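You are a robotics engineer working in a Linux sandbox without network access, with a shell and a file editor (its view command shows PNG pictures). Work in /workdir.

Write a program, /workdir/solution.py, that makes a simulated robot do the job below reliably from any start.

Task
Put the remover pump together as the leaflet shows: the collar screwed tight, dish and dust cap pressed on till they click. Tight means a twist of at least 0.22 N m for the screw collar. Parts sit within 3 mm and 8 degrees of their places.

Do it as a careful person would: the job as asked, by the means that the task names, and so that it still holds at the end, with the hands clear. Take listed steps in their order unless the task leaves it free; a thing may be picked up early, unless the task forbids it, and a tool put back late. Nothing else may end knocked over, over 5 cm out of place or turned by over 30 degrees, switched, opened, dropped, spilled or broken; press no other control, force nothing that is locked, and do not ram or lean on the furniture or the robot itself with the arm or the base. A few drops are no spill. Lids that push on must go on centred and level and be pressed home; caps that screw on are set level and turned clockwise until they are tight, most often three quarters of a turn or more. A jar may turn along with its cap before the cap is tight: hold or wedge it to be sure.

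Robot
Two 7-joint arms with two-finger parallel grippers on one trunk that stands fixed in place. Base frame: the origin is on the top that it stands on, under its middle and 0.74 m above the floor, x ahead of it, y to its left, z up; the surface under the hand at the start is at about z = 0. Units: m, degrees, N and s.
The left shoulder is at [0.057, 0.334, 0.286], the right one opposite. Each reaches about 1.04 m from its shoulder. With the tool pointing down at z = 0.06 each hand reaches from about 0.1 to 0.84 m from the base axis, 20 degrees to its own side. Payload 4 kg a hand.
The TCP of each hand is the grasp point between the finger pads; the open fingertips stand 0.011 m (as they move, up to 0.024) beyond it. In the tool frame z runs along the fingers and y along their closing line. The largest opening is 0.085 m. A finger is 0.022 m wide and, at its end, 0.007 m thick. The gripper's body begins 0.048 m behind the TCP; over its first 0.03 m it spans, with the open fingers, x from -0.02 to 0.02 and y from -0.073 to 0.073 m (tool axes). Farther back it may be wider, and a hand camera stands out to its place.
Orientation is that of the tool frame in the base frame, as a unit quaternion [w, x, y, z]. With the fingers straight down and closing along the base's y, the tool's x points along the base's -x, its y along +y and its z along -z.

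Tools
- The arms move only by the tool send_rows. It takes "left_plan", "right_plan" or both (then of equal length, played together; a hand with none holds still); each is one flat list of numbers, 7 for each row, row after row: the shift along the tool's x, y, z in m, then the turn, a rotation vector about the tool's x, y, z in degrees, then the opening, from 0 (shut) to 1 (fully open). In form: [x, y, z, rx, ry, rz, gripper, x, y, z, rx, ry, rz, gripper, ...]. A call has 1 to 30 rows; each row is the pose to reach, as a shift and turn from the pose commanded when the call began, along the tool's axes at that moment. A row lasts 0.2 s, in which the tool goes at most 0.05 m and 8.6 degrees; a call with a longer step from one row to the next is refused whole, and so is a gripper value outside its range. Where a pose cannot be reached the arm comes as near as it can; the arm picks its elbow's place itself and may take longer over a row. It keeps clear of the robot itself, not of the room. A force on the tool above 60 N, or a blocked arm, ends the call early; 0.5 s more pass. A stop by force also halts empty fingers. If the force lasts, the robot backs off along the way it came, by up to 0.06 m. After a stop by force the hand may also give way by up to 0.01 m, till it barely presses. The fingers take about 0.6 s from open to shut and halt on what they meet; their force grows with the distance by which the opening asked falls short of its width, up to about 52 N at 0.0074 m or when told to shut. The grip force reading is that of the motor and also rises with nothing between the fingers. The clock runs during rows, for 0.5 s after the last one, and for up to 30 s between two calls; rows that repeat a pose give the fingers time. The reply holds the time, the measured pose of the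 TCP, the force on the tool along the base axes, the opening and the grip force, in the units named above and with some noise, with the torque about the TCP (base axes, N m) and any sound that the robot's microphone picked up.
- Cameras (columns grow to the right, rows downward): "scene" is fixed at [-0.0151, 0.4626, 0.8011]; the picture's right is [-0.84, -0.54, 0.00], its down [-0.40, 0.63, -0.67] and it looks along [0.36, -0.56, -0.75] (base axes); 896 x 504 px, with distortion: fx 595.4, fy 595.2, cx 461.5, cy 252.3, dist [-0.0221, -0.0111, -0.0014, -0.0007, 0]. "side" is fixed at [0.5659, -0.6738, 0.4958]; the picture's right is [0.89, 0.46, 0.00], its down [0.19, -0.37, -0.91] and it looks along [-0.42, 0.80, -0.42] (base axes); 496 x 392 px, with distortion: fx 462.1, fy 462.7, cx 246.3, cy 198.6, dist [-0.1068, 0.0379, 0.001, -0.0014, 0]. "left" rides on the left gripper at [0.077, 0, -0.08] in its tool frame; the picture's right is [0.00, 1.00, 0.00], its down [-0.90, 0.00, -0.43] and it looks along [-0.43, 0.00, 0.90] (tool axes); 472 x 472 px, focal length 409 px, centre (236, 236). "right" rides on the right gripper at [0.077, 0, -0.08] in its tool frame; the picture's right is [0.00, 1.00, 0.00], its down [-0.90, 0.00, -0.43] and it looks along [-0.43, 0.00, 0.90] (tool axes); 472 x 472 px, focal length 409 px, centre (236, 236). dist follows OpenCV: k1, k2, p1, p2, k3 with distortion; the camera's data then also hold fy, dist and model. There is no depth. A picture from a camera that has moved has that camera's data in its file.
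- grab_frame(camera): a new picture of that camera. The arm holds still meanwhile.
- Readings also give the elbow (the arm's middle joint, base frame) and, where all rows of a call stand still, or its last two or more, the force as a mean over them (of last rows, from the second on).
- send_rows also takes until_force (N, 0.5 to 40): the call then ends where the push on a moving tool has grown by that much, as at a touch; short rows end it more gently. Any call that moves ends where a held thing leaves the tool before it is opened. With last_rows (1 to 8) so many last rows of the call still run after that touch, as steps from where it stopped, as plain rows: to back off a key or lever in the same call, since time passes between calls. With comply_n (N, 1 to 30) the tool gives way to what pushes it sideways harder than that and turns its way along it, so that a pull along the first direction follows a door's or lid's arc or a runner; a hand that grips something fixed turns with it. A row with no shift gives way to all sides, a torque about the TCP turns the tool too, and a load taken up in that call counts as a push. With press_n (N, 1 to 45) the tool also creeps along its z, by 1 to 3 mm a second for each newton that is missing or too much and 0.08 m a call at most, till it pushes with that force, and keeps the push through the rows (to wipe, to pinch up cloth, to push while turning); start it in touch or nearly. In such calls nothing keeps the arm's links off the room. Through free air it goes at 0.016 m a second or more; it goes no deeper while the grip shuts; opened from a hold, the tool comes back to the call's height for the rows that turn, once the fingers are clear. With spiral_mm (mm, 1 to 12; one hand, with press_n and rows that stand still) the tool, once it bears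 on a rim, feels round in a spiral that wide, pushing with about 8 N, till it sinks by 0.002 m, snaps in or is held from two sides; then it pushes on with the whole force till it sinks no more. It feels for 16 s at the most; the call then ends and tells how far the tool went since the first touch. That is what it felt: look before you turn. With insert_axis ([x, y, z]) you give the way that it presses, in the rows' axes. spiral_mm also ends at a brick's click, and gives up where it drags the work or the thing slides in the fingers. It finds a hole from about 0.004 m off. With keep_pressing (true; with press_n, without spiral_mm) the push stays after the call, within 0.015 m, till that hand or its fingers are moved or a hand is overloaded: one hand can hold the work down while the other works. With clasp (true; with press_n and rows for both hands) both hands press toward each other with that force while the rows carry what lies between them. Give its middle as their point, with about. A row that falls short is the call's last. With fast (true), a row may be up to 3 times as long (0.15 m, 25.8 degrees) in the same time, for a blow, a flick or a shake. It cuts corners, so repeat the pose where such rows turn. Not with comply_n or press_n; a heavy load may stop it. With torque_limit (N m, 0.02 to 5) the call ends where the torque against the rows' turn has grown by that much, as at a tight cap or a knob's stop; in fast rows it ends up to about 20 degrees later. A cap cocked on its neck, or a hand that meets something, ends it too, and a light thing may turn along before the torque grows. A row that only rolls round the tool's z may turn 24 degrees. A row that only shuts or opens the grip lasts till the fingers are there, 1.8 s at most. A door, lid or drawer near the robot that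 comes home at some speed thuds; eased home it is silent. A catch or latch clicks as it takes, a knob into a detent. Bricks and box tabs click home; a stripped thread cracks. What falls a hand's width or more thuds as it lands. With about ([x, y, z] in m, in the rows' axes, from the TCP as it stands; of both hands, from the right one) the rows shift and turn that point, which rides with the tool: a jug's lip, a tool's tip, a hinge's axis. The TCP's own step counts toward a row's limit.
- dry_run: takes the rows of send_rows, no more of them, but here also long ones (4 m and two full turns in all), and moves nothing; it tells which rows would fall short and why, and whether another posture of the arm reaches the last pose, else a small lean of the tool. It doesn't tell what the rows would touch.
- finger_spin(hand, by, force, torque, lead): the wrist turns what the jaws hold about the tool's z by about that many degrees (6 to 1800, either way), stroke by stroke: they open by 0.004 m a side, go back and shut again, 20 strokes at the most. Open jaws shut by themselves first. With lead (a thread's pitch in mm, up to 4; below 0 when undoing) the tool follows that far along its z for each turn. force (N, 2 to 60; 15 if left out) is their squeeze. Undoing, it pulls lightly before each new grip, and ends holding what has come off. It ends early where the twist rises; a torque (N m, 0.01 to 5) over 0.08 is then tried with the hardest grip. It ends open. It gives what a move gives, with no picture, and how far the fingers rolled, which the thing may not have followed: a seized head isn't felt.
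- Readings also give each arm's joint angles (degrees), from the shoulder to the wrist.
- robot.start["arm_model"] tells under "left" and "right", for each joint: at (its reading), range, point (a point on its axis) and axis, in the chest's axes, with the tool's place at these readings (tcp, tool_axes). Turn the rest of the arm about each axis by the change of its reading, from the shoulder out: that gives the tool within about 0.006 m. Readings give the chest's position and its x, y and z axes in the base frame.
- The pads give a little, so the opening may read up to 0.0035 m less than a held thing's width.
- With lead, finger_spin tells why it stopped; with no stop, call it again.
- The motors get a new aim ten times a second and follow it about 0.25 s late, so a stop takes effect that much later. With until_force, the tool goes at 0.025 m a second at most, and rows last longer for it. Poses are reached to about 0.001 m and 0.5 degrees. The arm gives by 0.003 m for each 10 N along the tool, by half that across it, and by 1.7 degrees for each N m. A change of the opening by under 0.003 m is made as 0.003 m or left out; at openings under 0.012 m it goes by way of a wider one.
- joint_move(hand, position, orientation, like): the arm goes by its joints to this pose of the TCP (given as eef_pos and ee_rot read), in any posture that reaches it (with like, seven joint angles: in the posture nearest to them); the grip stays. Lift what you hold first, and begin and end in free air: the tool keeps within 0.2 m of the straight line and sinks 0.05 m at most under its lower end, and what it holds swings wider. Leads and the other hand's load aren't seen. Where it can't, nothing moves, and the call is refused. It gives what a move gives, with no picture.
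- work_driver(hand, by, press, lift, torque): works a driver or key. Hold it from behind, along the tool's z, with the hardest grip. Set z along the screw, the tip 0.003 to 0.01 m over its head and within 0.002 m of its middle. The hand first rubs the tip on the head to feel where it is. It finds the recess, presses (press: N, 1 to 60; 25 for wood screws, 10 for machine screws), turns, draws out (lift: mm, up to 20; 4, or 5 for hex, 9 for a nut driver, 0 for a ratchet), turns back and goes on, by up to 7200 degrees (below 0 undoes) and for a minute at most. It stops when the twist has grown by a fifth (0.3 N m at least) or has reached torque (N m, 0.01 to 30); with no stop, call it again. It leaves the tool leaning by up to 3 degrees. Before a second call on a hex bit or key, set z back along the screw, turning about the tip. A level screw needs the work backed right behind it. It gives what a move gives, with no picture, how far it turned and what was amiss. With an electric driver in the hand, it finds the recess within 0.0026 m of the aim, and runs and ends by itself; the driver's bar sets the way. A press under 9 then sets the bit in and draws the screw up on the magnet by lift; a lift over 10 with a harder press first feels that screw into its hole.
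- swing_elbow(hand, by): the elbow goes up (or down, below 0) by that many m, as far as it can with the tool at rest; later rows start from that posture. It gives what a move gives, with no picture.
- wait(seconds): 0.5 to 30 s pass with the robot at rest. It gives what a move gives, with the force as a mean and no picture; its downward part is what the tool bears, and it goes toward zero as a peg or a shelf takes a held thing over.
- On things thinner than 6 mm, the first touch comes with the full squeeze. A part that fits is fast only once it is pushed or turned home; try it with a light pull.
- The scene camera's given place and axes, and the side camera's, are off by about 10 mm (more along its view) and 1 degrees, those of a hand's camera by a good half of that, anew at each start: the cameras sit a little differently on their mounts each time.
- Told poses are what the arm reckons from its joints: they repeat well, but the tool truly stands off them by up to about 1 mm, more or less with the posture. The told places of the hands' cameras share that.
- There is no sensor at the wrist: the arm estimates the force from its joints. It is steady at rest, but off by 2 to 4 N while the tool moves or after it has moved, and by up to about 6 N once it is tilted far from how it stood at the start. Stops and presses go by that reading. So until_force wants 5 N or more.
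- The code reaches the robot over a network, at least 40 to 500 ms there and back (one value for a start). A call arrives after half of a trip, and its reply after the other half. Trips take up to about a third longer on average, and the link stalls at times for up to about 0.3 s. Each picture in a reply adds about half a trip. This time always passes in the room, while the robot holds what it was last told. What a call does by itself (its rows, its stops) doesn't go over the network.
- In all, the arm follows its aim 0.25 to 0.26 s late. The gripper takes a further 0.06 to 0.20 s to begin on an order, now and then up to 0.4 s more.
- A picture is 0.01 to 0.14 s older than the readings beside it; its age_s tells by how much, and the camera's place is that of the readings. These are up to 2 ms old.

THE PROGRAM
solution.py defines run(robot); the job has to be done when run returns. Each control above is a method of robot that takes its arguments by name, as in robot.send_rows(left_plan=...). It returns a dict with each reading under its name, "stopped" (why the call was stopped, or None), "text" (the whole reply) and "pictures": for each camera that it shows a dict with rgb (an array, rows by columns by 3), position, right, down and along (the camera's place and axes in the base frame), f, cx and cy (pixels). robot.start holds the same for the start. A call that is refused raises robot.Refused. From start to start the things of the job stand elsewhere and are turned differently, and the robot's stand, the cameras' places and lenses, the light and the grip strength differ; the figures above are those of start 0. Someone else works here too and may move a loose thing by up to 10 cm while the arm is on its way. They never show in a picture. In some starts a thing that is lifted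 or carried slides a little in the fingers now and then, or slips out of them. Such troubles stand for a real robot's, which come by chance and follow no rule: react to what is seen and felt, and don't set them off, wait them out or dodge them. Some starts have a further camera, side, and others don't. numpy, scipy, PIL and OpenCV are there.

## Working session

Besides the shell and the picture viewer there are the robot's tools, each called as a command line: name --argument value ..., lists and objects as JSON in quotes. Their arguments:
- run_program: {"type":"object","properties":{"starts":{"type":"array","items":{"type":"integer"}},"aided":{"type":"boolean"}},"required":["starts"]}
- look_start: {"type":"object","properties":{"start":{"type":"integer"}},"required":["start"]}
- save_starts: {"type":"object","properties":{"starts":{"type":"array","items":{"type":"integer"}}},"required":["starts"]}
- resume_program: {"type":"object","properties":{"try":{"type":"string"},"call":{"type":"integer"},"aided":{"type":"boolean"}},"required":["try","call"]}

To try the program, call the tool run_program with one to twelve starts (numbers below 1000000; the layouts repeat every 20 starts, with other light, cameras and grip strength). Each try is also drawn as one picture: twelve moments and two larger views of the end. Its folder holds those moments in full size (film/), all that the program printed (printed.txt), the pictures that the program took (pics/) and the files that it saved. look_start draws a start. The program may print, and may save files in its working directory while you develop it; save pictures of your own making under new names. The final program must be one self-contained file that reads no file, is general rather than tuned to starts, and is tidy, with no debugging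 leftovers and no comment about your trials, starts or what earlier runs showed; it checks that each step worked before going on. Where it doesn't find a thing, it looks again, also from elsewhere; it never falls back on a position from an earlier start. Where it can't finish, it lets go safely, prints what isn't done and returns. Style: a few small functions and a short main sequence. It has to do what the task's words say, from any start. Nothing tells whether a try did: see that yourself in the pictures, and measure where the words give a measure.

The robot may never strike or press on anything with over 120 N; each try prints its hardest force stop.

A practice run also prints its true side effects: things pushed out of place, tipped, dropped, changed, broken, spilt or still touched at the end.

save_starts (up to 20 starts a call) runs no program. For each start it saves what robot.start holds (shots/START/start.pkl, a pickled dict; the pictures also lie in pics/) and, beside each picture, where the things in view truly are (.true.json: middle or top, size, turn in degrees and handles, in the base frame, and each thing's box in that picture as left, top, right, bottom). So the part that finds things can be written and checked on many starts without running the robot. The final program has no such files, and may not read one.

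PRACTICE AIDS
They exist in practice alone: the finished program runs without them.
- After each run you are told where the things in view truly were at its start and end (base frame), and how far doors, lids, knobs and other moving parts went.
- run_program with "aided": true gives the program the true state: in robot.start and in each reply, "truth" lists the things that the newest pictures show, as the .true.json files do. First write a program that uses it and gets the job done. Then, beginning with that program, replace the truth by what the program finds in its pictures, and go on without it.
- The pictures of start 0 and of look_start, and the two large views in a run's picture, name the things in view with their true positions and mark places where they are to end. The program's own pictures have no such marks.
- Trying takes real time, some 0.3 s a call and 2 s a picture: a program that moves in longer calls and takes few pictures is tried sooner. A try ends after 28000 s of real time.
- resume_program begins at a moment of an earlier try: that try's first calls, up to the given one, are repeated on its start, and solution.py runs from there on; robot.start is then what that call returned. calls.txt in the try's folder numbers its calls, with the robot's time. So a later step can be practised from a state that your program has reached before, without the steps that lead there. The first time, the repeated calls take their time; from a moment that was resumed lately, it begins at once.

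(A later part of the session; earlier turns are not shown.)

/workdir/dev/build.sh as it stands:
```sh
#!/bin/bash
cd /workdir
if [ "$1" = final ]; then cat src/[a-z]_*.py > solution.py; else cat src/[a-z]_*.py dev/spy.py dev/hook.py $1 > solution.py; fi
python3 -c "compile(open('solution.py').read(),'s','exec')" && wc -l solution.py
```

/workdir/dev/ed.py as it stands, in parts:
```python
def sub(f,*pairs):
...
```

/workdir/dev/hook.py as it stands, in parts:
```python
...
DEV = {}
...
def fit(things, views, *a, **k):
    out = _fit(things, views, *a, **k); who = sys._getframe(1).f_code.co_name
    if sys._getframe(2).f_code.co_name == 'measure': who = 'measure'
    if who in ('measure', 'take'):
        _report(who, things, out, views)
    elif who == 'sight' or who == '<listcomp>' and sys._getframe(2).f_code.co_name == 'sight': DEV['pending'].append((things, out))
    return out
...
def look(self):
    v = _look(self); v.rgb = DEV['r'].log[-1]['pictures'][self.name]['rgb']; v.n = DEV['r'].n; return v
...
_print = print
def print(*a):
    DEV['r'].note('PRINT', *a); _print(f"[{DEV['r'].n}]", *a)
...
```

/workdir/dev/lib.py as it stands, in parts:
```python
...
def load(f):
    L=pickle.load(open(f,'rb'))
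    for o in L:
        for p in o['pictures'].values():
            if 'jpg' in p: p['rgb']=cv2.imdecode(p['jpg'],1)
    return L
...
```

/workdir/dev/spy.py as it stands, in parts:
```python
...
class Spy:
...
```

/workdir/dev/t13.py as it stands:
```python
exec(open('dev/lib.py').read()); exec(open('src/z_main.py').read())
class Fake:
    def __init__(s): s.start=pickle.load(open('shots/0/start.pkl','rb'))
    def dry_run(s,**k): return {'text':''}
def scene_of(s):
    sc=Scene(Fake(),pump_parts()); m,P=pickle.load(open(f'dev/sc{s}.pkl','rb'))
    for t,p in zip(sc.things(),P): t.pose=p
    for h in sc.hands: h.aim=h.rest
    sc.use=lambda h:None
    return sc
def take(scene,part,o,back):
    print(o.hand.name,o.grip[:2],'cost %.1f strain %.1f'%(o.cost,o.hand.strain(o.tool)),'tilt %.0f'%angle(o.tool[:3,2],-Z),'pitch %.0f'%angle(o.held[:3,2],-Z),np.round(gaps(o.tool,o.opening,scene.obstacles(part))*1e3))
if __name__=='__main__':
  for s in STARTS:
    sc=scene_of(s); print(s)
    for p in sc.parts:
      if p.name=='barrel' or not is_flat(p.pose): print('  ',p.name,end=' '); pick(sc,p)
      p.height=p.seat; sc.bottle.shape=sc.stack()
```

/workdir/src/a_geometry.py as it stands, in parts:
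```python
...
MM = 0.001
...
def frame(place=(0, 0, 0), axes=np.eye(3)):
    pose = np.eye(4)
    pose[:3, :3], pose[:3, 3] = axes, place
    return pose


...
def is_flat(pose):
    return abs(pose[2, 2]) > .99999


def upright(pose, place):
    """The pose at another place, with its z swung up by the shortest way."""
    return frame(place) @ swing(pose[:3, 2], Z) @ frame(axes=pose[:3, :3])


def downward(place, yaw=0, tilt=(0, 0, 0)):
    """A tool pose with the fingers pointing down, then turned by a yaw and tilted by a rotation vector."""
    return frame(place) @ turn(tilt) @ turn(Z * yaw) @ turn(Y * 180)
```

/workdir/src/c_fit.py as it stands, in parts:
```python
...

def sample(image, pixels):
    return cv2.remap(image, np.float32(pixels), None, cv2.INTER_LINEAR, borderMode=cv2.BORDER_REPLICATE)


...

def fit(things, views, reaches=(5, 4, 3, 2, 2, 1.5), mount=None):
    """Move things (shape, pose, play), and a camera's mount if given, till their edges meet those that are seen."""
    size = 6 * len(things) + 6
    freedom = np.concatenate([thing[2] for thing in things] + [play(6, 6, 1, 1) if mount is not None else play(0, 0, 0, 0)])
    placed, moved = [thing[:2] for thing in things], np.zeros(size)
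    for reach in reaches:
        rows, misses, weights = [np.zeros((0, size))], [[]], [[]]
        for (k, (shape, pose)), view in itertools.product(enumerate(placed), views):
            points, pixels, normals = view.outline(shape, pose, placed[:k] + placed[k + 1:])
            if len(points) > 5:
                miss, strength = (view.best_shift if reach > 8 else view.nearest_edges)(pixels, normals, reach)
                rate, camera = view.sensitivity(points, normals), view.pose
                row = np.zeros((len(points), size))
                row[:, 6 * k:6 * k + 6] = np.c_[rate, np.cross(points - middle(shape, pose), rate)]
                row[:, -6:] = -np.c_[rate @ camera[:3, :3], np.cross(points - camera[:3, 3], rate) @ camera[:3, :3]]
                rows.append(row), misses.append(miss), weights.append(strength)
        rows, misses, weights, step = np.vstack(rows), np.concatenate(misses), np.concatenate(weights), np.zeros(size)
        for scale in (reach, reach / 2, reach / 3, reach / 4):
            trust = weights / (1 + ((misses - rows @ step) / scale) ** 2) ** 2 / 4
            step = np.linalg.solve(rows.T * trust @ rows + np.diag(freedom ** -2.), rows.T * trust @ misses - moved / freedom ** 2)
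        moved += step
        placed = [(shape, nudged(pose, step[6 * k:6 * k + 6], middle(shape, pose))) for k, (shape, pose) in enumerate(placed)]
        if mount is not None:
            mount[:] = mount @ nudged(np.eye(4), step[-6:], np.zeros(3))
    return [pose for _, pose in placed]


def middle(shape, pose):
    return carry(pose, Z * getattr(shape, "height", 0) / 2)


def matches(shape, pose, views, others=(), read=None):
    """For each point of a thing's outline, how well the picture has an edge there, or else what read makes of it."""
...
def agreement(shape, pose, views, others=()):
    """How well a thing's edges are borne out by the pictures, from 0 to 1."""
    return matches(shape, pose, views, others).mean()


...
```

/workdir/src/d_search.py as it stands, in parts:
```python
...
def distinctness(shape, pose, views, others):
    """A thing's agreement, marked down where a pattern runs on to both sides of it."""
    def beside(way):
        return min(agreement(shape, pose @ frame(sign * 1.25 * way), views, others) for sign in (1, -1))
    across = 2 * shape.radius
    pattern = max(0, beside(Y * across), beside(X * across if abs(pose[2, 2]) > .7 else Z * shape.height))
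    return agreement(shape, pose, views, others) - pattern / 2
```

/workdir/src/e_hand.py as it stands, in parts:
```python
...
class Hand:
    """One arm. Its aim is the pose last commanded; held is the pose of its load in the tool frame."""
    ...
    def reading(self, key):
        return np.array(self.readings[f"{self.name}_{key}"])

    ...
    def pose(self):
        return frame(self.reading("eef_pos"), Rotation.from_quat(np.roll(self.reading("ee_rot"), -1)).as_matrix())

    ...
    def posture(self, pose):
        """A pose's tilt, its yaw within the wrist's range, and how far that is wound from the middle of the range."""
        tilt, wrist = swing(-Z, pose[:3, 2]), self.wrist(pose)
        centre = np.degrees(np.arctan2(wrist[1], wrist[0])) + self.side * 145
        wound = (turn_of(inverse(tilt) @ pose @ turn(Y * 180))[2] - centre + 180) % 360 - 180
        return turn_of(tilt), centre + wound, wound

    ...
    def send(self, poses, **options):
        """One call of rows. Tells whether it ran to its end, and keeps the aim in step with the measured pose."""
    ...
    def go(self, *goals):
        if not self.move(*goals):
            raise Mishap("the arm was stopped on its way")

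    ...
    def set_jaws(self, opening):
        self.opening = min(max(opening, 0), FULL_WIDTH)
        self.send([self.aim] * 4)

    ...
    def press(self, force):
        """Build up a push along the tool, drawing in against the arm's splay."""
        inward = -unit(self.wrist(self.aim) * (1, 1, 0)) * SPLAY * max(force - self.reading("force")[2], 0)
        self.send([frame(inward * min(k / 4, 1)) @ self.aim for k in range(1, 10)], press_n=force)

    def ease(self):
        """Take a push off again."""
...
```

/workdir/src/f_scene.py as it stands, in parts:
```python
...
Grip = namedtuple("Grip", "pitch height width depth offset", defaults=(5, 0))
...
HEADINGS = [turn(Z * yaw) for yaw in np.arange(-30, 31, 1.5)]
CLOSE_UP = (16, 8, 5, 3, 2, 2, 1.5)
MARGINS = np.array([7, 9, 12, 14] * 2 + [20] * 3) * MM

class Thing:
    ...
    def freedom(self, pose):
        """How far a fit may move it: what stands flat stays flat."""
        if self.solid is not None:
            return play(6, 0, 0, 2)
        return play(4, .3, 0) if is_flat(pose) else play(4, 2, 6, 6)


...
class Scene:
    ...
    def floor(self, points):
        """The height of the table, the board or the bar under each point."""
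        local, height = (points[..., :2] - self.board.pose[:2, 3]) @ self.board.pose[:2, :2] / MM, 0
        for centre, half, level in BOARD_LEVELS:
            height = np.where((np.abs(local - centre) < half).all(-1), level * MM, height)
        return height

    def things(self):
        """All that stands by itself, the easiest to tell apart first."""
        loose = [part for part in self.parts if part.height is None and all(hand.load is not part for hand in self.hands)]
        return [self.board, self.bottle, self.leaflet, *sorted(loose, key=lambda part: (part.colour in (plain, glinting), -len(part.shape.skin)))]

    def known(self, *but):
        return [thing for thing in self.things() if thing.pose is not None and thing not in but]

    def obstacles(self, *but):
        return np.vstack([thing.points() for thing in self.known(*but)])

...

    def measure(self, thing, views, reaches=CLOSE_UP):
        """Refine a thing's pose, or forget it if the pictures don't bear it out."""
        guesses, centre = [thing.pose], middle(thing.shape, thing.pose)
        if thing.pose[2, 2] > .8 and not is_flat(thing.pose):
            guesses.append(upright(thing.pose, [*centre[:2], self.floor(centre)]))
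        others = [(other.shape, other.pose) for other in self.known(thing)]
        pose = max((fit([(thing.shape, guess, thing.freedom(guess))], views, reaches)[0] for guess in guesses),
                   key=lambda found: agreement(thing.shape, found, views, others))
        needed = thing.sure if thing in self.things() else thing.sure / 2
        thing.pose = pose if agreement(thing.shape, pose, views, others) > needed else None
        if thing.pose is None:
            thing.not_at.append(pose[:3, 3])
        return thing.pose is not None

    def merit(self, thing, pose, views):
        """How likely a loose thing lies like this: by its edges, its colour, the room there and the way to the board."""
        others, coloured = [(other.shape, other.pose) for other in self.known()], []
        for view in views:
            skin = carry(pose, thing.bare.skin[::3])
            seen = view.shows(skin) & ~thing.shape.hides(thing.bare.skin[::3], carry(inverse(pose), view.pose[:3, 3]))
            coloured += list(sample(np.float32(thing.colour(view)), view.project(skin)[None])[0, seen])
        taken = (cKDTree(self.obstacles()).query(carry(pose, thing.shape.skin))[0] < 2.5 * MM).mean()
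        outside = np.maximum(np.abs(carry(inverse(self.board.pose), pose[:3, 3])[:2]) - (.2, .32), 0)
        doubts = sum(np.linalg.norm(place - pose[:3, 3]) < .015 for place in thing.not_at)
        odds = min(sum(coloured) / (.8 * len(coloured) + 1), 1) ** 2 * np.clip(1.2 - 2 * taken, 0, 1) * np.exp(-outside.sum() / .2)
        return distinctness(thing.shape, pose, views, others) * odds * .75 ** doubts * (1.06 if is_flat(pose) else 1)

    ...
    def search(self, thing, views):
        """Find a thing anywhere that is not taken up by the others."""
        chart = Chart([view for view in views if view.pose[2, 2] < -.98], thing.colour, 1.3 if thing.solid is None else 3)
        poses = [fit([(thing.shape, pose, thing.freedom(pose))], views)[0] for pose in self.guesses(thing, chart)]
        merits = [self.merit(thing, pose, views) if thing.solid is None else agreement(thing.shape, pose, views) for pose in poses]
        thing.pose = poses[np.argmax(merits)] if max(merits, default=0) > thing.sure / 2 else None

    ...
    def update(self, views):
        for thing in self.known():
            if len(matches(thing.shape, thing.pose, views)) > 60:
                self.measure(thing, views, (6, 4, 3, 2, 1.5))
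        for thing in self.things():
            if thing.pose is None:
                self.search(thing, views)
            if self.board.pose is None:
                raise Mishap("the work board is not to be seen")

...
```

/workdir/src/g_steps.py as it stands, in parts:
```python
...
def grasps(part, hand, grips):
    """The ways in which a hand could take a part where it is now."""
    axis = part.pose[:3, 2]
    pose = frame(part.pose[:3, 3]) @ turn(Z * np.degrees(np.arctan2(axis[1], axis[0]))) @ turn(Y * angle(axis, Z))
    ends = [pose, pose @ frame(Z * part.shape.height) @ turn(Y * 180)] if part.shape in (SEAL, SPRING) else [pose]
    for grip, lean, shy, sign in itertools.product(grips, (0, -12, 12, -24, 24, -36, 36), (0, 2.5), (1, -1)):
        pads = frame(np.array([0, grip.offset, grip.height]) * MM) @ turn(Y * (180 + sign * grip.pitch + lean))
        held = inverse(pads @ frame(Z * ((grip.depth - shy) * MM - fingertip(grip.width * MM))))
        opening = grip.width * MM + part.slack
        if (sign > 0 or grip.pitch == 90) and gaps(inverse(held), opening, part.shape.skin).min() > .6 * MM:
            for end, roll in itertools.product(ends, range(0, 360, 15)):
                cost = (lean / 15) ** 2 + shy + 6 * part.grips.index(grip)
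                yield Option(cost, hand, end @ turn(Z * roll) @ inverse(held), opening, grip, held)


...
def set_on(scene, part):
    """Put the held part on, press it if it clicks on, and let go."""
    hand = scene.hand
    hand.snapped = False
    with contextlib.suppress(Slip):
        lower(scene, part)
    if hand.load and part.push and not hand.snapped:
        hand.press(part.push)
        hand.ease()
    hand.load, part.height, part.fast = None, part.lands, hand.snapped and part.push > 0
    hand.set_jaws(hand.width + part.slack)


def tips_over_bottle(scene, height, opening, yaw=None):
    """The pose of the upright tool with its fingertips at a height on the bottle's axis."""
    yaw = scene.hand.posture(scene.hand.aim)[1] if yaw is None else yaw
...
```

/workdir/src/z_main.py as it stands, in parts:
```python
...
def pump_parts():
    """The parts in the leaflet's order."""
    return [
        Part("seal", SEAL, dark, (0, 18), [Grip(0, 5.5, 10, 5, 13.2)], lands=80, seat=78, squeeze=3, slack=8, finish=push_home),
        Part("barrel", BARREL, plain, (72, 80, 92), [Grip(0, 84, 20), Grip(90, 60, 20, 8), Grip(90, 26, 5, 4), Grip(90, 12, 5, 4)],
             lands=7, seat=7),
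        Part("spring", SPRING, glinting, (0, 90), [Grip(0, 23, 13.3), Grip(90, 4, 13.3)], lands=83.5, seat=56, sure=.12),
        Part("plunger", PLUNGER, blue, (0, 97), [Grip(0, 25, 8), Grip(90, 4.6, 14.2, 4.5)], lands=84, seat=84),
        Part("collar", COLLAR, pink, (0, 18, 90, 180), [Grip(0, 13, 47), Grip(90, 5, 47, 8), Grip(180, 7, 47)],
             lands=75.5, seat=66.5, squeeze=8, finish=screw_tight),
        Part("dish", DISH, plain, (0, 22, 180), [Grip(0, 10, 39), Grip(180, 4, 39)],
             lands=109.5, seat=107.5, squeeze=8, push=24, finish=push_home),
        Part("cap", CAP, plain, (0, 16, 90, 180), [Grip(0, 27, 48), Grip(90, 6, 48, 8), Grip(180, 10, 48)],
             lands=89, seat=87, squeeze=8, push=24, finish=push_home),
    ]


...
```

```bash
cd /workdir && grep -h "heard" runs/027_start99/trace.txt | cut -c1-150; dev/t 027_start99 220 344 130 | grep -v "sight bottle\|measure\|take" | awk '/pn|sight|FORCE|best/ {print; next} {split($0,a,"F=\\["); split(a[2],b,"[] ]"); if (b[3]>30) print}'
```

```text
267 r t=450.0 p=[321.8 81.1 156.5] F=[-1.6 -3.9 25.0] M=[0.02 0.1 -0.1] w=28.1/6.8 {'press_n': 25} ['heard: snap'] q=[25 44 -55 90 39 66 106]
295 r t=486.6 p=[322.1 80.5 140.3] F=[-0.9 -1.7 0.1] M=[0.17 -0.07 0.0] w=59.5/0.0  ['heard: snap'] q=[28 43 -48 91 35 61 82]
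## sight collar [320.0 79.5 76.4] tilt 0.8 moved [-0.1 -0.5 -1.7] agr 0.57  err=[-0.2 0.5 -0.2] tt=0 k=0 ev=[0.54]
227 l p=[320.6 79.2 119.7] F=[-4.8 0.6 43.5] w=40.8/35.8 {pn: 44} 
228 l p=[320.6 79.2 119.9] F=[-3.4 0.6 3.8] w=40.8/35.8 {pn: 44 'torque_limit': 0.45} [': the torque grew by the amount asked
229 l p=[321.0 79.3 119.7] F=[-6.7 0.0 43.8] w=40.8/35.2 {pn: 44} 
230 l p=[320.7 79.1 119.9] F=[-2.4 0.6 4.4] w=40.8/35.1 {pn: 44 'torque_limit': 0.45} [': the torque grew by the amount asked
## sight collar [320.2 79.4 76.1] tilt 0.4 moved [0.0 0.0 -0.4] agr 0.69  err=[0.1 0.3 -0.5] tt=0 k=0 ev=[0.73 0.73]
## best pick 507 right cost 1.4 strain 0.6 span 0.40 [3.0 -11.0 0.0 17.0 91.0] gaps [40 47 47 35 35 41 41 33 41 21 82] 0 0.9s
## best line_up 24 right cost 0.0 strain 0.0 span 0.48 [4.0 -12.0 0.0 17.0 99.0] gaps [82 92 99 99 99 99 99 99 99 99 99] None 0.0s
## sight dish [320.9 79.5 135.5] tilt 0.7 moved [0.0 1.0 0.1] agr 0.56  err=[0.8 0.5 0.0] tt=0 k=0 ev=[0.34 0.21 0.09 0.32 0.21 0.
254 r p=[317.8 78.2 146.2] F=[-1.3 -0.1 1.8] w=38.9/37.3 {uf: 5} [": FORCE
255 r p=[320.6 80.0 142.3] F=[-3.4 -1.1 23.4] w=38.4/36.4 {pn: 24} 
## sight dish [320.1 79.8 120.2] tilt 0.7 moved [-0.1 0.0 1.8] agr 0.66  err=[-0.0 0.8 0.7] tt=0 k=0 ev=[0.44 0.44]
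266 r p=[321.2 80.0 158.0] F=[-0.9 -0.8 2.0] w=30.5/0.1 {uf: 5} [": FORCE
267 r p=[321.8 81.1 156.5] F=[-1.6 -3.9 25.0] w=28.1/6.8 {pn: 25} ['heard: snap']
## sight dish [321.1 81.1 118.7] tilt 0.6 moved [0.2 0.3 0.2] agr 0.66  err=[0.0 1.1 1.2] tt=0 k=0 ev=[0.49 0.49]
## best pick 596 right cost 0.0 strain 0.1 span 0.44 [0.0 0.0 0.0 -10.0 97.0] gaps [29 44 57 56 20 37 53 61 66 54 79] 0 0.7s
## best line_up 24 right cost 0.0 strain 0.0 span 0.53 [-0.0 -0.0 0.0 -10.0 77.0] gaps [99 99 99 99 99 99 99 99 99 99 99] None 0.0
## sight cap [321.2 80.9 141.5] tilt 0.6 moved [0.2 0.3 0.3] agr 0.51  err=[0.1 0.1 0.5] tt=0 k=0 ev=[0.44 0.33 0.24 0.43 0.11 0.1
## sight cap [320.8 79.8 142.2] tilt 0.2 moved [0.1 0.1 -0.1] agr 0.49  err=[0.8 0.9 0.2] tt=0 k=0 ev=[0.41]
290 r p=[321.5 79.6 142.2] F=[-1.2 -0.5 1.1] w=47.5/33.0 {uf: 5} [": FORCE
291 r p=[321.8 80.1 140.8] F=[-1.1 -4.3 23.4] w=47.5/32.6 {pn: 24} 
## sight cap [321.2 81.3 99.3] tilt 0.1 moved [0.1 0.0 1.3] agr 0.52  err=[0.2 0.3 0.3] tt=0 k=0 ev=[0.57 0.57]
302 r p=[321.8 81.7 161.5] F=[-1.2 -1.4 1.0] w=39.6/0.1 {uf: 5} [": FORCE
303 r p=[321.7 81.4 161.2] F=[-0.3 -4.3 24.4] w=37.7/8.2 {pn: 25} 
304 r p=[321.8 82.0 161.0] F=[-1.7 -6.9 44.4] w=37.9/10.0 {pn: 45} 
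## sight cap [321.4 82.9 99.4] tilt 0.2 moved [-0.0 -0.1 1.4] agr 0.52  err=[0.4 1.0 0.4] tt=0 k=0 ev=[0.56 0.56]
315 r p=[321.8 83.4 161.5] F=[-1.6 -1.7 1.6] w=38.9/0.2 {uf: 5} [": FORCE
316 r p=[321.4 83.5 161.0] F=[-1.5 -4.9 24.9] w=37.9/10.6 {pn: 25} 
317 r p=[321.8 84.0 160.8] F=[-2.8 -6.9 44.6] w=37.9/10.5 {pn: 45} 
318 r p=[321.8 84.1 160.3] F=[-3.7 -8.2 50.0] w=40.3/13.6  
## sight cap [322.1 84.9 99.7] tilt 0.4 moved [-0.1 -0.1 1.7] agr 0.53  err=[0.0 1.0 0.7] tt=0 k=0 ev=[0.57 0.56]
330 r p=[322.4 84.9 161.4] F=[-0.8 -0.7 0.9] w=38.9/0.8 {uf: 5} [": FORCE
331 r p=[322.5 85.2 160.9] F=[-3.1 -3.7 26.1] w=37.9/9.9 {pn: 25} 
332 r p=[322.5 85.7 160.4] F=[-1.5 -6.5 50.0] w=40.1/12.5 {pn: 45} 
333 r p=[322.5 86.0 160.2] F=[-4.0 -6.5 53.3] w=40.3/14.0  
## sight cap [322.9 86.6 99.6] tilt 0.1 moved [0.0 -0.0 1.5] agr 0.53  err=[-0.1 0.6 0.6] tt=0 k=0 ev=[0.57 0.57]
```

```bash
cd /workdir && dev/t 027_start82 35 170 150 | grep "seal\|best\|^3[5-8] \|^12[1-3] "; dev/t 027_start82 346 354;  dev/t 027_start73 66 72
```

```text
35 r p=[276.0 88.7 42.6] F=[2.3 1.1 2.9] w=17.7/0.0 {uf: 9} 
36 r p=[275.9 88.6 42.8] F=[0.5 1.1 3.0] w=9.5/22.3  
## best line_up 24 right cost 0.0 strain 0.0 span 0.47 [0.0 0.0 0.0 -183.0 -86.0] gaps [99 99 99 99 83 83 82 88 99 99 99] None 0.0s
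38 r p=[356.7 -0.4 125.5] F=[1.5 -1.2 -0.4] w=6.5/0.0  [': the held thing left the tool
## PRINT Trouble with the seal: it slipped out of the fingers
## search seal 2.0s [367.8 56.5 13.7] tilt 16 agr 0.64  err=[-1.0 1.0 3.6] tt=0
## best pick 258 right cost 0.7 strain 0.0 span 0.54 [-3.0 5.0 0.0 -96.0 -0.0] gaps [10 24 19 16 8 9 7 2 12 22 24] 0 0.4s
## measure seal [368.8 56.2 13.3] tilt 14.5 moved [1.0 -0.2 -0.4] agr 0.57  err=[-0.0 0.7 3.2] tt=0 
## measure seal [368.8 56.4 10.0] tilt 0.0 moved [0.8 -0.6 -0.0] agr 0.71  err=[-0.2 0.4 -0.0] tt=0 
## PRINT Trouble with the seal: it lies otherwise than it seemed
## measure seal [368.8 56.6 10.0] tilt 0.0 moved [-0.0 0.2 -0.0] agr 0.72  err=[-0.2 0.6 -0.0] tt=0 
## best pick 174 right cost 3.4 strain 0.0 span 0.56 [-12.0 -2.0 0.0 -81.0 8.0] gaps [12 24 22 14 7 8 8 2 6 23 14] 0 0.3s
## measure seal [368.5 56.4 10.0] tilt 0.0 moved [-0.3 -0.2 -0.0] agr 0.36  err=[-0.5 0.4 -0.0] tt=0 
## measure seal [368.9 56.3 10.0] tilt 0.0 moved [0.4 -0.1 -0.0] agr 0.19  err=[-0.1 0.3 -0.0] tt=0 
## PRINT Trouble with the seal: it is not where it was
## search seal 2.0s [369.0 56.4 13.9] tilt 19 agr 0.46  err=[0.3 -0.2 3.8] tt=0
## best pick 233 right cost 8.3 strain 0.0 span 0.58 [-7.0 9.0 0.0 -89.0 7.0] gaps [10 22 15 21 6 7 6 0 14 28 23] 0 0.4s
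## measure seal [369.2 58.8 13.8] tilt 14.6 moved [0.2 2.5 -0.1] agr 0.56  err=[0.5 2.4 3.7] tt=0 
## measure seal [368.7 55.8 10.0] tilt 0.0 moved [-0.6 0.0 -0.0] agr 0.66  err=[-0.3 -0.2 -0.0] tt=0 
## PRINT Trouble with the seal: it lies otherwise than it seemed
## measure seal [368.7 56.6 10.0] tilt 0.0 moved [-0.1 0.8 -0.0] agr 0.57  err=[-0.3 0.6 -0.0] tt=0 
## best pick 173 right cost 15.4 strain 0.0 span 0.56 [-12.0 -0.0 0.0 -89.0 1.0] gaps [10 23 24 18 7 10 9 2 6 23 15] 0 0.3s
## measure seal [368.5 55.8 10.0] tilt 0.0 moved [-0.2 -0.8 -0.0] agr 0.39  err=[-0.5 -0.2 -0.0] tt=0 
## measure seal [369.1 55.5 10.0] tilt 0.0 moved [0.5 -0.3 0.0] agr 0.30  err=[0.1 -0.5 -0.0] tt=0 
## take seal [369.0 55.6 10.0] tilt 0.0 moved [-0.1 0.0 -0.0] agr 0.37  err=[-0.0 -0.4 -0.0] tt=0 
121 r p=[381.9 60.1 37.3] F=[2.5 1.2 1.6] w=17.7/0.1 {uf: 9} 
122 r p=[381.8 60.2 37.9] F=[1.0 0.8 1.9] w=7.5/0.5  
123 r p=[381.9 60.2 36.9] F=[0.8 0.6 1.0] w=17.7/0.0  
## PRINT Trouble with the seal: the fingers missed it
## search seal 2.0s [366.8 58.3 12.7] tilt 13 agr 0.69  err=[-1.1 -0.2 2.7] tt=0
## best pick 210 left cost 1.1 strain 0.3 span 0.40 [-1.0 0.0 0.0 82.0 -22.0] gaps [15 16 13 7 10 11 8 2 11 19 11] 0 0.3s
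## measure seal [367.4 57.9 12.7] tilt 10.0 moved [0.6 -0.5 -0.0] agr 0.45  err=[-0.6 -0.8 2.7] tt=0 
## measure seal [367.6 58.5 10.0] tilt 0.0 moved [0.8 -0.3 -0.0] agr 0.47  err=[-0.4 -0.5 -0.0] tt=0 
## PRINT Trouble with the seal: it lies otherwise than it seemed
## measure seal [367.6 59.0 10.0] tilt 0.0 moved [-0.1 0.5 -0.0] agr 0.70  err=[-0.4 -0.0 -0.0] tt=0 
## best pick 175 right cost 3.0 strain 0.0 span 0.51 [0.0 0.0 0.0 -95.0 -1.0] gaps [10 23 21 12 9 9 6 0 8 16 25] 0 0.3s
## measure seal [367.7 58.6 10.0] tilt 0.0 moved [0.1 -0.4 -0.0] agr 0.71  err=[-0.3 -0.4 -0.0] tt=0 
## measure seal [367.8 58.4 10.0] tilt 0.0 moved [0.1 -0.2 -0.0] agr 0.46  err=[-0.2 -0.6 -0.0] tt=0 
## take seal [367.7 58.5 9.9] tilt 0.0 moved [-0.1 0.1 -0.0] agr 0.63  err=[-0.3 -0.5 -0.1] tt=0 
## best line_up 24 right cost 0.0 strain 0.0 span 0.49 [0.0 -0.0 0.0 -95.0 2.0] gaps [74 84 91 91 73 80 87 89 99 99 99] None 0.0s
## sight seal [357.5 12.8 99.5] tilt 1.7 moved [0.4 0.1 -0.8] agr 0.52  err=[-0.5 -0.2 -0.5] tt=1 k=0 ev=[0.31 0.24 0.26 0.27 0.23 0.17]
346 r p=[301.0 6.9 165.0] F=[2.2 0.5 2.1] w=61.9/0.1  
## sight bottle [361.4 21.7 10.6] tilt 0.0 moved [-0.3 -0.0 0.0] agr 0.52  err=[0.4 -0.3 0.1] tt=0 
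## sight collar [361.7 21.6 76.5] tilt 0.5 moved [0.0 -0.1 -0.5] agr 0.70  err=[0.6 -0.3 -0.1] tt=0 k=0 ev=[0.73 0.73]
## best pick 503 right cost 0.0 strain 0.2 span 0.34 [0.0 0.0 0.0 -167.0 -72.0] gaps [40 33 19 18 32 41 51 56 37 44 31] 0 0.6s
349 r p=[275.3 -78.3 167.9] F=[2.9 1.8 1.7] w=50.7/0.1  
## measure dish [276.3 -78.1 10.1] tilt 0.0 moved [0.6 0.2 -0.0] agr 0.72  err=[-0.7 -0.1 -0.4] tt=0 
351 r p=[276.0 -78.0 81.9] F=[2.7 0.3 3.6] w=50.7/0.1 {uf: 9} 
## measure dish [277.0 -78.1 10.1] tilt 0.0 moved [0.8 -0.0 0.0] agr 0.68  err=[0.0 -0.1 -0.4] tt=0 
## take dish [276.9 -78.2 10.1] tilt 0.0 moved [-0.2 -0.0 -0.0] agr 0.74  err=[-0.1 -0.2 -0.4] tt=0 
353 r p=[276.1 -77.3 69.8] F=[-0.3 1.0 5.2] w=51.3/0.9 {uf: 9} [": FORCE
354 r p=[275.5 -79.9 166.5] F=[1.3 1.0 -2.0] w=50.7/0.2  
## PRINT Trouble with the dish: something is in the way
## measure barrel [323.8 50.3 8.9] tilt 75.9 moved [0.1 0.5 0.7] agr 0.71  err=[0.1 0.1 0.5] tt=76 
67 l p=[337.0 39.0 75.4] F=[0.5 -0.2 0.3] w=16.7/0.0 {uf: 9} 
## measure barrel [323.9 50.3 9.2] tilt 75.9 moved [0.1 -0.0 0.2] agr 0.64  err=[0.2 0.1 0.8] tt=76 
## take barrel [323.9 50.3 9.3] tilt 75.9 moved [0.0 -0.0 0.1] agr 0.71  err=[0.2 0.1 0.9] tt=76 
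69 l p=[322.0 42.0 33.5] F=[0.3 -0.3 0.3] w=16.7/0.0 {uf: 9} 
70 l p=[322.9 41.9 34.8] F=[1.0 0.2 3.8] w=0.0/30.8  
71 l p=[322.9 41.8 33.8] F=[0.1 0.1 0.9] w=16.7/0.0  
72 l p=[366.2 30.6 153.2] F=[-0.8 0.7 0.5] w=16.7/0.0  
## PRINT Trouble with the barrel: the fingers missed it
```

```bash
cd /workdir && grep -E "^(25[4-9]|26[6-9]|270|29[0-6]) " runs/027_start99/trace.txt | sed 's/ q=.*//' | cut -c1-200; python3 - <<'EOF'
exec(open('/workdir/dev/lib.py').read())
for o in load('/workdir/runs/027_start99/log.pkl'):
    if int(o['name'])>255:
        print(o['name'],[(t['name'].split()[-1],t['centre'][2],t.get('tilt')) for t in o['truth'] if any(k in t['name'] for k in('cap','dish','plunger','collar'))])
print(o['truth'][0])
EOF
grep -h "heard" runs/02[3-7]*/trace.txt | grep -v "press_n" | cut -c1-220
```

```text
254 r t=433.2 p=[317.8 78.2 146.2] F=[-1.3 -0.1 1.8] M=[-0.09 -0.1 0.03] w=38.9/37.3 {'until_force': 5} ["stopped in row 9 (right hand): the force on the tool changed by as much as was asked; the comm
255 r t=435.6 p=[320.6 80.0 142.3] F=[-3.4 -1.1 23.4] M=[-0.35 -0.11 0.01] w=38.4/36.4 {'press_n': 24} 
256 r t=436.7 p=[320.7 80.2 142.8] F=[-1.5 0.2 10.2] M=[-0.28 0.01 -0.01] w=38.4/35.4  
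257 r t=437.9 p=[321.5 80.4 143.0] F=[-2.0 0.3 5.0] M=[-0.21 0.02 0.0] w=38.4/35.4  
258 r t=439.0 p=[321.4 80.3 143.2] F=[-1.9 0.6 2.9] M=[-0.18 -0.01 0.0] w=38.4/35.1  
259 r t=440.6 p=[321.7 79.9 142.0] F=[-1.0 -0.3 0.7] M=[-0.03 0.08 0.07] w=50.4/0.1  
266 r t=447.7 p=[321.2 80.0 158.0] F=[-0.9 -0.8 2.0] M=[0.09 -0.05 -0.1] w=30.5/0.1 {'until_force': 5} ["stopped in row 10 (right hand): the force on the tool changed by as much as was asked; the comm
267 r t=450.0 p=[321.8 81.1 156.5] F=[-1.6 -3.9 25.0] M=[0.02 0.1 -0.1] w=28.1/6.8 {'press_n': 25} ['heard: snap']
268 r t=451.2 p=[321.7 81.5 156.8] F=[-0.4 -2.1 12.8] M=[0.06 0.05 -0.1] w=27.1/4.3  
269 r t=452.3 p=[321.4 81.2 157.1] F=[-0.5 -0.9 5.4] M=[0.11 0.0 -0.1] w=26.4/1.0  
270 r t=453.5 p=[322.1 81.2 157.3] F=[-0.7 -0.2 3.4] M=[0.07 0.06 -0.11] w=26.4/0.5  
290 r t=479.3 p=[321.5 79.6 142.2] F=[-1.2 -0.5 1.1] M=[0.01 -0.08 -0.04] w=47.5/33.0 {'until_force': 5} ["stopped in row 20 (right hand): the force on the tool changed by as much as was asked; the co
291 r t=481.7 p=[321.8 80.1 140.8] F=[-1.1 -4.3 23.4] M=[-0.12 -0.02 0.02] w=47.5/32.6 {'press_n': 24} 
292 r t=482.8 p=[321.9 80.3 141.1] F=[-1.1 -3.5 13.3] M=[0.02 -0.09 -0.03] w=47.5/33.3  
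293 r t=483.9 p=[322.1 80.5 141.2] F=[-1.4 -2.4 5.5] M=[0.04 -0.1 -0.03] w=47.5/33.1  
294 r t=485.1 p=[322.1 80.5 141.3] F=[-1.1 -1.8 1.7] M=[0.09 -0.12 -0.04] w=47.5/32.6  
295 r t=486.6 p=[322.1 80.5 140.3] F=[-0.9 -1.7 0.1] M=[0.17 -0.07 0.0] w=59.5/0.0  ['heard: snap']
296 r t=487.4 p=[322.6 79.9 178.4] F=[-2.0 -1.0 -0.2] M=[0.11 -0.26 -0.32] w=59.3/0.1  
262 [('plunger', 0.11, 0), ('collar', 0.092, 0), ('dish', 0.127, 0), ('cap', 0.02, 0)]
264 [('plunger', 0.11, 0), ('collar', 0.092, 0), ('dish', 0.127, 0), ('cap', 0.02, 0)]
274 [('plunger', 0.11, 0), ('collar', 0.092, 0), ('dish', 0.125, 0), ('cap', 0.02, 0)]
276 [('plunger', 0.11, 0), ('collar', 0.092, 0), ('dish', 0.125, 0), ('cap', 0.02, 0)]
279 [('plunger', 0.11, 0), ('collar', 0.092, 0), ('dish', 0.125, 0), ('cap', 0.02, 0)]
281 [('plunger', 0.11, 0), ('collar', 0.092, 0), ('dish', 0.125, 0), ('cap', 0.02, 0)]
286 [('plunger', 0.11, 0), ('collar', 0.092, 0), ('dish', 0.125, 0), ('cap', 0.161, 0)]
288 [('plunger', 0.11, 0), ('collar', 0.092, 0), ('dish', 0.125, 0), ('cap', 0.162, 0)]
298 [('plunger', 0.11, 0), ('collar', 0.092, 0), ('dish', 0.125, 0), ('cap', 0.119, 0)]
300 [('plunger', 0.11, 0), ('collar', 0.092, 0), ('dish', 0.125, 0), ('cap', 0.119, 0)]
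311 [('plunger', 0.11, 0), ('collar', 0.092, 0), ('dish', 0.125, 0), ('cap', 0.119, 0)]
313 [('plunger', 0.11, 0), ('collar', 0.092, 0), ('dish', 0.125, 0), ('cap', 0.119, 0)]
326 [('plunger', 0.11, 0), ('collar', 0.092, 0), ('dish', 0.125, 0), ('cap', 0.119, 0)]
328 [('plunger', 0.11, 0), ('collar', 0.092, 0), ('dish', 0.125, 0), ('cap', 0.119, 0)]
341 [('plunger', 0.11, 0), ('collar', 0.092, 0), ('dish', 0.125, 0), ('cap', 0.119, 0)]
343 [('plunger', 0.11, 0), ('collar', 0.092, 0), ('dish', 0.125, 0), ('cap', 0.119, 0)]
{'name': 'neck seal', 'centre': [0.323, 0.085, 0.09], 'size': [0.037, 0.037, 0.004], 'yaw': -93.0, 'tilt': 0, 'foot_top_z': [0.088, 0.092]}
102 r t=217.8 p=[286.2 89.6 175.1] F=[1.2 -0.5 -2.1] M=[0.09 0.27 0.35] w=8.8/0.1  ['heard: thud' 'stopped in row 5 (right hand): the held thing left the tool; the commanded pose is now the measured one'] q=[-79 -29 -149
295 r t=486.6 p=[322.1 80.5 140.3] F=[-0.9 -1.7 0.1] M=[0.17 -0.07 0.0] w=59.5/0.0  ['heard: snap'] q=[28 43 -48 91 35 61 82]
```

```bash
cd /workdir && sed -n '292,302p' runs/027_start99/calls.txt | cut -c1-150; cat > dev/x10.py <<'EOF'


def run(robot):
    DEV['r'] = r = Spy(robot); DEV['fits'] = []
    h = Hand(r, "right"); h.opening = .06
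    yaw = h.posture(h.aim)[1]
    def show():
        h.look(); _print([(t['name'].split()[-1], t['centre'][2]) for t in r.truth if any(k in t['name'] for k in ('cap', 'dish', 'bottle', 'collar'))], h.reading('force'))
    h.go(downward([.321, .081, .19], yaw), downward([.321, .081, .143], yaw))
    h.set_jaws(.04); show()
    h.go(downward([.321, .081, .158], yaw)); show()
    h.go(downward([.321, .081, .143], yaw))
    h.set_jaws(.06)
    h.go(downward([.321, .081, .2], yaw))
EOF
dev/build.sh dev/x10.py
```

```text
292 482.8 s send_rows
293 483.9 s send_rows
294 485.1 s send_rows
295 486.6 s send_rows
296 487.4 s send_rows
297 488.1 s send_rows
298 488.2 s grab_frame
299 489.2 s send_rows
300 489.2 s grab_frame
301 490.7 s send_rows
302 493.4 s send_rows
1299 solution.py
```

resume_program --try "027_start99" --call 297 --aided true

```text
start 99: the program ran to its end; ended at 495 s after 8 calls; force stops 0; side effects: none; picture: runs/028_start99/film.png
truly, at the start (base frame, m): neck seal middle [0.228, 0.158, 0.02], turned -85.0 degrees; pump barrel middle [0.342, 0.27, 0.02], turned 66.0 degrees; coil spring middle [0.399, 0.036, 0.014], turned 47.0 degrees; pump plunger middle [0.229, 0.203, 0.026], turned 44.0 degrees; screw collar middle [0.315, -0.138, 0.025], turned 106.0 degrees; pump dish middle [0.25, 0.065, 0.018], turned 176.0 degrees; dust cap middle [0.403, -0.063, 0.02], turned -41.0 degrees; remover pump leaflet middle [0.544, 0.098, 0.133], turned -85.0 degrees; pump bottle middle [0.316, 0.076, 0.051], turned -85.0 degrees; ribbon reel middle [0.6, -0.218, 0.015], turned 5.0 degrees; ribbon reel middle [0.572, -0.352, 0.015], turned 5.0 degrees; small work board middle [0.276, 0.072, 0.037], turned -85.0 degrees; wrapping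 paper pack middle [0.524, 0.528, 0.016], turned -82.0 degrees
truly, at the end (base frame, m): neck seal middle [0.322, 0.081, 0.09], turned -93.0 degrees; pump barrel middle [0.321, 0.082, 0.06], turned -46.0 degrees; coil spring middle [0.32, 0.081, 0.08], turned 43.0 degrees; pump plunger middle [0.321, 0.082, 0.11], turned 40.0 degrees; screw collar middle [0.321, 0.081, 0.092], turned 90.0 degrees; pump dish middle [0.321, 0.082, 0.125], turned -179.0 degrees; dust cap middle [0.321, 0.082, 0.119], turned -41.0 degrees; pump bottle middle [0.321, 0.081, 0.051], turned -89.0 degrees; small work board middle [0.276, 0.073, 0.037], turned -85.0 degrees; remover pump leaflet middle [0.544, 0.098, 0.133], turned -85.0 degrees; purple shorts middle [0.209, 0.617, 0.038], its own corners (two of the hem, then the upper outer ends) [[0.202, 0.571, 0.005], [0.332, 0.592, 0.005], [0.32, 0.696, 0.01], [0.17, 0.708, 0.006]], the middle of its top edge [0.282, 0.645, 0.005], 18% lying open; washing tub middle [0.229, 0.625, 0.043], turned 5.0 degrees; wrapping paper pack middle [0.524, 0.528, 0.016], turned -82.0 degrees
[('collar', 0.092), ('dish', 0.125), ('cap', 0.119), ('bottle', 0.051)] [ 0.1 -1.1  1.3]
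[('collar', 0.107), ('dish', 0.141), ('cap', 0.134), ('bottle', 0.066)] [-0.4 -1.1 -1.5]
```

```bash
cd /workdir && cat > dev/x10.py <<'EOF'


def run(robot):
    DEV['r'] = r = Spy(robot); DEV['fits'] = []
    h = Hand(r, "right"); h.opening = .04
    def show():
        h.look(); _print([(t['name'].split()[-1], t['centre'][2]) for t in r.truth if any(k in t['name'] for k in ('cap', 'dish', 'bottle', 'collar'))], h.reading('force'), h.snapped)
    p = h.aim
    h.go(frame(Z * .012) @ p); show()
    h.go(p); show()
    h.press(35); show()
    h.ease(); show()
    h.set_jaws(.06); show()
    h.go(frame(Z * .06) @ p)
EOF
dev/build.sh dev/x10.py
```

```text
1299 solution.py
```

resume_program --try "027_start99" --call 294 --aided true

```text
start 99: the program ran to its end; ended at 496 s after 13 calls; force stops 0; side effects: none; picture: runs/029_start99/film.png
truly, at the start (base frame, m): neck seal middle [0.228, 0.158, 0.02], turned -85.0 degrees; pump barrel middle [0.342, 0.27, 0.02], turned 66.0 degrees; coil spring middle [0.399, 0.036, 0.014], turned 47.0 degrees; pump plunger middle [0.229, 0.203, 0.026], turned 44.0 degrees; screw collar middle [0.315, -0.138, 0.025], turned 106.0 degrees; pump dish middle [0.25, 0.065, 0.018], turned 176.0 degrees; dust cap middle [0.403, -0.063, 0.02], turned -41.0 degrees; remover pump leaflet middle [0.544, 0.098, 0.133], turned -85.0 degrees; pump bottle middle [0.316, 0.076, 0.051], turned -85.0 degrees; ribbon reel middle [0.6, -0.218, 0.015], turned 5.0 degrees; ribbon reel middle [0.572, -0.352, 0.015], turned 5.0 degrees; small work board middle [0.276, 0.072, 0.037], turned -85.0 degrees; wrapping paper pack middle [0.524, 0.528, 0.016], turned -82.0 degrees
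truly, at the end (base frame, m): neck seal middle [0.322, 0.081, 0.09], turned -93.0 degrees; pump barrel middle [0.321, 0.082, 0.06], turned -47.0 degrees; coil spring middle [0.321, 0.082, 0.08], turned 42.0 degrees; pump plunger middle [0.321, 0.082, 0.11], turned 40.0 degrees; screw collar middle [0.321, 0.081, 0.092], turned 90.0 degrees; pump dish middle [0.321, 0.082, 0.125], turned -179.0 degrees; dust cap middle [0.321, 0.081, 0.117], turned -44.0 degrees; pump bottle middle [0.321, 0.081, 0.051], turned -90.0 degrees; small work board middle [0.277, 0.073, 0.037], turned -85.0 degrees; remover pump leaflet middle [0.544, 0.098, 0.133], turned -85.0 degrees; purple shorts middle [0.209, 0.617, 0.038], its own corners (two of the hem, then the upper outer ends) [[0.202, 0.571, 0.005], [0.332, 0.592, 0.005], [0.32, 0.696, 0.01], [0.17, 0.708, 0.006]], the middle of its top edge [0.282, 0.645, 0.005], 18% lying open; washing tub middle [0.229, 0.625, 0.043], turned 5.0 degrees; wrapping paper pack middle [0.524, 0.528, 0.016], turned -82.0 degrees
[('collar', 0.092), ('dish', 0.125), ('cap', 0.129), ('bottle', 0.051)] [-0.6 -0.9 -0.2] False
[('collar', 0.092), ('dish', 0.125), ('cap', 0.119), ('bottle', 0.051)] [-1.1 -0.1  3.8] False
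[('collar', 0.092), ('dish', 0.125), ('cap', 0.117), ('bottle', 0.05)] [-1.9 -4.6 30.8] True
[('collar', 0.092), ('dish', 0.126), ('cap', 0.118), ('bottle', 0.051)] [-1.5 -1.3  2.2] True
[('collar', 0.092), ('dish', 0.125), ('cap', 0.117), ('bottle', 0.051)] [-1.2 -0.2  1.3] True
```

```bash
cd /workdir && cat > dev/x10.py <<'EOF'


def run(robot):
    DEV['r'] = r = Spy(robot); DEV['fits'] = []
    h = Hand(r, "right"); h.opening = .04
    p = h.aim
    for f in (24, 35, 45, 45):
        h.press(f); _print(f, h.pose[:3, 3] * 1e3, h.reading('force'), h.snapped)
    h.opening = .044
    for f in (24, 35, 45):
        h.press(f); _print(f, h.pose[:3, 3] * 1e3, h.reading('force'), h.reading('grip_force'))
        if h.pose[2, 3] < p[2, 3] - .01: break
    h.ease()
    h.set_jaws(.06)
    h.go(frame(Z * .06) @ p)
EOF
dev/build.sh dev/x10.py
```

```text
1300 solution.py
```

resume_program --try "027_start99" --call 294 --aided true

```text
start 99: the program ran to its end; ended at 504 s after 10 calls; force stops 0; side effects: none; picture: runs/030_start99/film.png
truly, at the start (base frame, m): neck seal middle [0.228, 0.158, 0.02], turned -85.0 degrees; pump barrel middle [0.342, 0.27, 0.02], turned 66.0 degrees; coil spring middle [0.399, 0.036, 0.014], turned 47.0 degrees; pump plunger middle [0.229, 0.203, 0.026], turned 44.0 degrees; screw collar middle [0.315, -0.138, 0.025], turned 106.0 degrees; pump dish middle [0.25, 0.065, 0.018], turned 176.0 degrees; dust cap middle [0.403, -0.063, 0.02], turned -41.0 degrees; remover pump leaflet middle [0.544, 0.098, 0.133], turned -85.0 degrees; pump bottle middle [0.316, 0.076, 0.051], turned -85.0 degrees; ribbon reel middle [0.6, -0.218, 0.015], turned 5.0 degrees; ribbon reel middle [0.572, -0.352, 0.015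], turned 5.0 degrees; small work board middle [0.276, 0.072, 0.037], turned -85.0 degrees; wrapping paper pack middle [0.524, 0.528, 0.016], turned -82.0 degrees
truly, at the end (base frame, m): screw collar middle [0.321, 0.081, 0.092], turned 90.0 degrees; dust cap middle [0.321, 0.081, 0.117], turned -44.0 degrees; pump bottle middle [0.321, 0.081, 0.051], turned -90.0 degrees; small work board middle [0.277, 0.073, 0.037], turned -85.0 degrees; remover pump leaflet middle [0.544, 0.098, 0.133], turned -85.0 degrees; purple shorts middle [0.209, 0.617, 0.038], its own corners (two of the hem, then the upper outer ends) [[0.202, 0.571, 0.005], [0.332, 0.592, 0.005], [0.32, 0.696, 0.01], [0.17, 0.708, 0.006]], the middle of its top edge [0.282, 0.645, 0.005], 18% lying open; washing tub middle [0.229, 0.625, 0.043], turned 5.0 degrees; wrapping paper pack middle [0.524, 0.528, 0.016], turned -82.0 degrees
24 [322.1  81.1 140.8] [-3.  -5.5 23.8] False
35 [322.1  81.  129.2] [-2.2 -4.5 31.2] True
45 [322.8  81.6 107. ] [-3.  -4.6 42.3] True
45 [322.7  82.  106.2] [-3.  -5.3 44.1] True
24 [322.6  81.8 105.8] [-0.1 -0.3 23.8] 20.0
```

```bash
cd /workdir && grep "best pick" runs/027_start73/trace.txt | sed -n 2,3p | cut -c1-150; cat > /tmp/e.py <<'EOF'
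exec(open('/workdir/dev/ed.py').read())
sub('f_scene.py',
('    def measure(self','    def merit('),
'''    def refined(self, thing, pose, views, reaches):
        """A thing's pose fitted to the pictures. One that seems to lean a little is also tried standing flat."""
        guesses, centre = [pose], middle(thing.shape, pose)
        if pose[2, 2] > .8 and not is_flat(pose):
            guesses.append(upright(pose, [*centre[:2], self.floor(centre)]))
        poses = [fit([(thing.shape, guess, thing.freedom(guess))], views, reaches)[0] for guess in guesses]
        return max(poses, key=lambda found: agreement(thing.shape, found, views, self.others(thing)) + .03 * is_flat(found))

    def measure(self, thing, views, reaches=CLOSE_UP):
        """Refine the pose of a thing that is in view, or forget it if the pictures don't bear it out."""
        if len(matches(thing.shape, thing.pose, views, self.others(thing))) > 45:
            thing.pose = self.refined(thing, thing.pose, views, reaches)
            if agreement(thing.shape, thing.pose, views, self.others(thing)) < thing.sure / (1 if thing in self.things() else 2):
                thing.not_at.append(thing.pose[:3, 3])
                thing.pose = None
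        return thing.pose is not None

''',
'''    def obstacles(self, *but):''','''    def others(self, but):
        return [(thing.shape, thing.pose) for thing in self.known(but)]

    def obstacles(self, *but):''',
'        others, coloured = [(other.shape, other.pose) for other in self.known()], []\n','        coloured = []\n',
'distinctness(thing.shape, pose, views, others)','distinctness(thing.shape, pose, views, self.others(thing))',
'[fit([(thing.shape, pose, thing.freedom(pose))], views)[0] for pose in self.guesses','[self.refined(thing, pose, views, FAR_OFF) for pose in self.guesses',
'''            if len(matches(thing.shape, thing.pose, views)) > 60:
                self.measure(thing, views, (6, 4, 3, 2, 1.5))
''','''            self.measure(thing, views, FAR_OFF)
''',
'CLOSE_UP = (16, 8, 5, 3, 2, 2, 1.5)\n','')
sub('c_fit.py','def fit(things, views, reaches=(5, 4, 3, 2, 2, 1.5), mount=None):','def fit(things, views, reaches=FAR_OFF, mount=None):',
'def sample(image','''# How many pixels away an edge is sought, in each round of a fit.
FAR_OFF = (5, 4, 3, 2, 2, 1.5)
CLOSE_UP = (16, 8, 5, 3, 2, 2, 1.5)


def sample(image''')
sub('g_steps.py',
'(0, -12, 12, -24, 24, -36, 36), (0, 2.5), (1, -1))','(0, -12, 12, -24, 24, -36, 36), (0, 1 / 3), (1, -1))',
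'(grip.depth - shy) * MM','grip.depth * (1 - shy) * MM',
'** 2 + shy + 6','** 2 + 8 * shy + 6',
'''        hand.ease()
    hand.load, part.height, part.fast = None, part.lands, hand.snapped and part.push > 0
    hand.set_jaws(hand.width + part.slack)
''','''        hand.ease()
        if not hand.snapped:
            hand.send([frame(Z * 2.5 * MM) @ hand.aim] * 2)
    hand.load, part.height = None, part.lands
    hand.set_jaws(hand.width + part.slack)
    part.fast = hand.snapped and part.push > 0
''')
sub('z_main.py','Grip(0, 5.5, 10, 5, 13.2)','Grip(0, 3, 10, 2.5, 13.2)')
s=open('/workdir/dev/hook.py').read()
s=s.replace("    if sys._getframe(2).f_code.co_name == 'measure': who = 'measure'\n","    if 'measure' in (sys._getframe(2).f_code.co_name, sys._getframe(3).f_code.co_name): who = 'measure'\n")
open('/workdir/dev/hook.py','w').write(s)
EOF
python3 /tmp/e.py && dev/build.sh && python3 dev/t13.py | grep -A3 "^2[68]\|^3[37]"
```

```text
## best pick 88 left cost 21.7 strain 0.4 span 0.49 [4.0, 20.0, 0.0, 33.0, -72.0] gaps [5, 20, 15, 13, 4, 22, 33, 30, 15, 8, 20] 90 0.1s
## best pick 72 left cost 26.2 strain 0.5 span 0.53 [4.0, 31.0, 0.0, 21.0, -88.0] gaps [4, 23, 29, 28, 4, 22, 32, 24, 9, 0, 36] 90 0.1s
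1297 solution.py
26
   barrel right (90, 60) cost 6.7 strain 0.5 tilt 11 pitch 90 [20. 15. 13. 21.  9. 15. 27. 24. 29. 26. 32.]
   spring left (90, 4) cost 9.2 strain 0.0 tilt 4 pitch 90 [ 9. 19. 32. 26. 10. 20. 34. 31. 31. 10.  5.]
27
--
28
   barrel left (90, 26) cost 12.8 strain 1.5 tilt 13 pitch 90 [12. 16. 30. 36.  7. 26. 40. 46. 50. 68. 47.]
   plunger right (90, 4.6) cost 7.2 strain 0.5 tilt 5 pitch 102 [ 5. 16. 31. 39.  5. 16. 31. 39. 64. 77. 97.]
29
--
33
   barrel right (90, 26) cost 13.1 strain 0.0 tilt 2 pitch 78 [ 6. 24. 32. 25.  7.  2.  0.  0.  9. 23. 38.]
   collar right (0, 13) cost 1.3 strain 0.4 tilt 11 pitch 12 [13. 31. 34. 32. 14. 33. 37. 37. 38. 20. 19.]
36
--
37
   barrel right (90, 60) cost 7.1 strain 0.1 tilt 1 pitch 78 [23. 25. 20. 22.  8. 20. 28. 28.  8. 17. 32.]
   spring right (90, 4) cost 9.2 strain 0.5 tilt 4 pitch 90 [12. 21. 34. 41.  8. 18. 33. 34. 35. 29. 20.]
   plunger right (90, 4.6) cost 7.2 strain 0.2 tilt 4 pitch 102 [ 16.  23.  34.  40.  13.  20.  33.  40.  69.  78. 101.]
```

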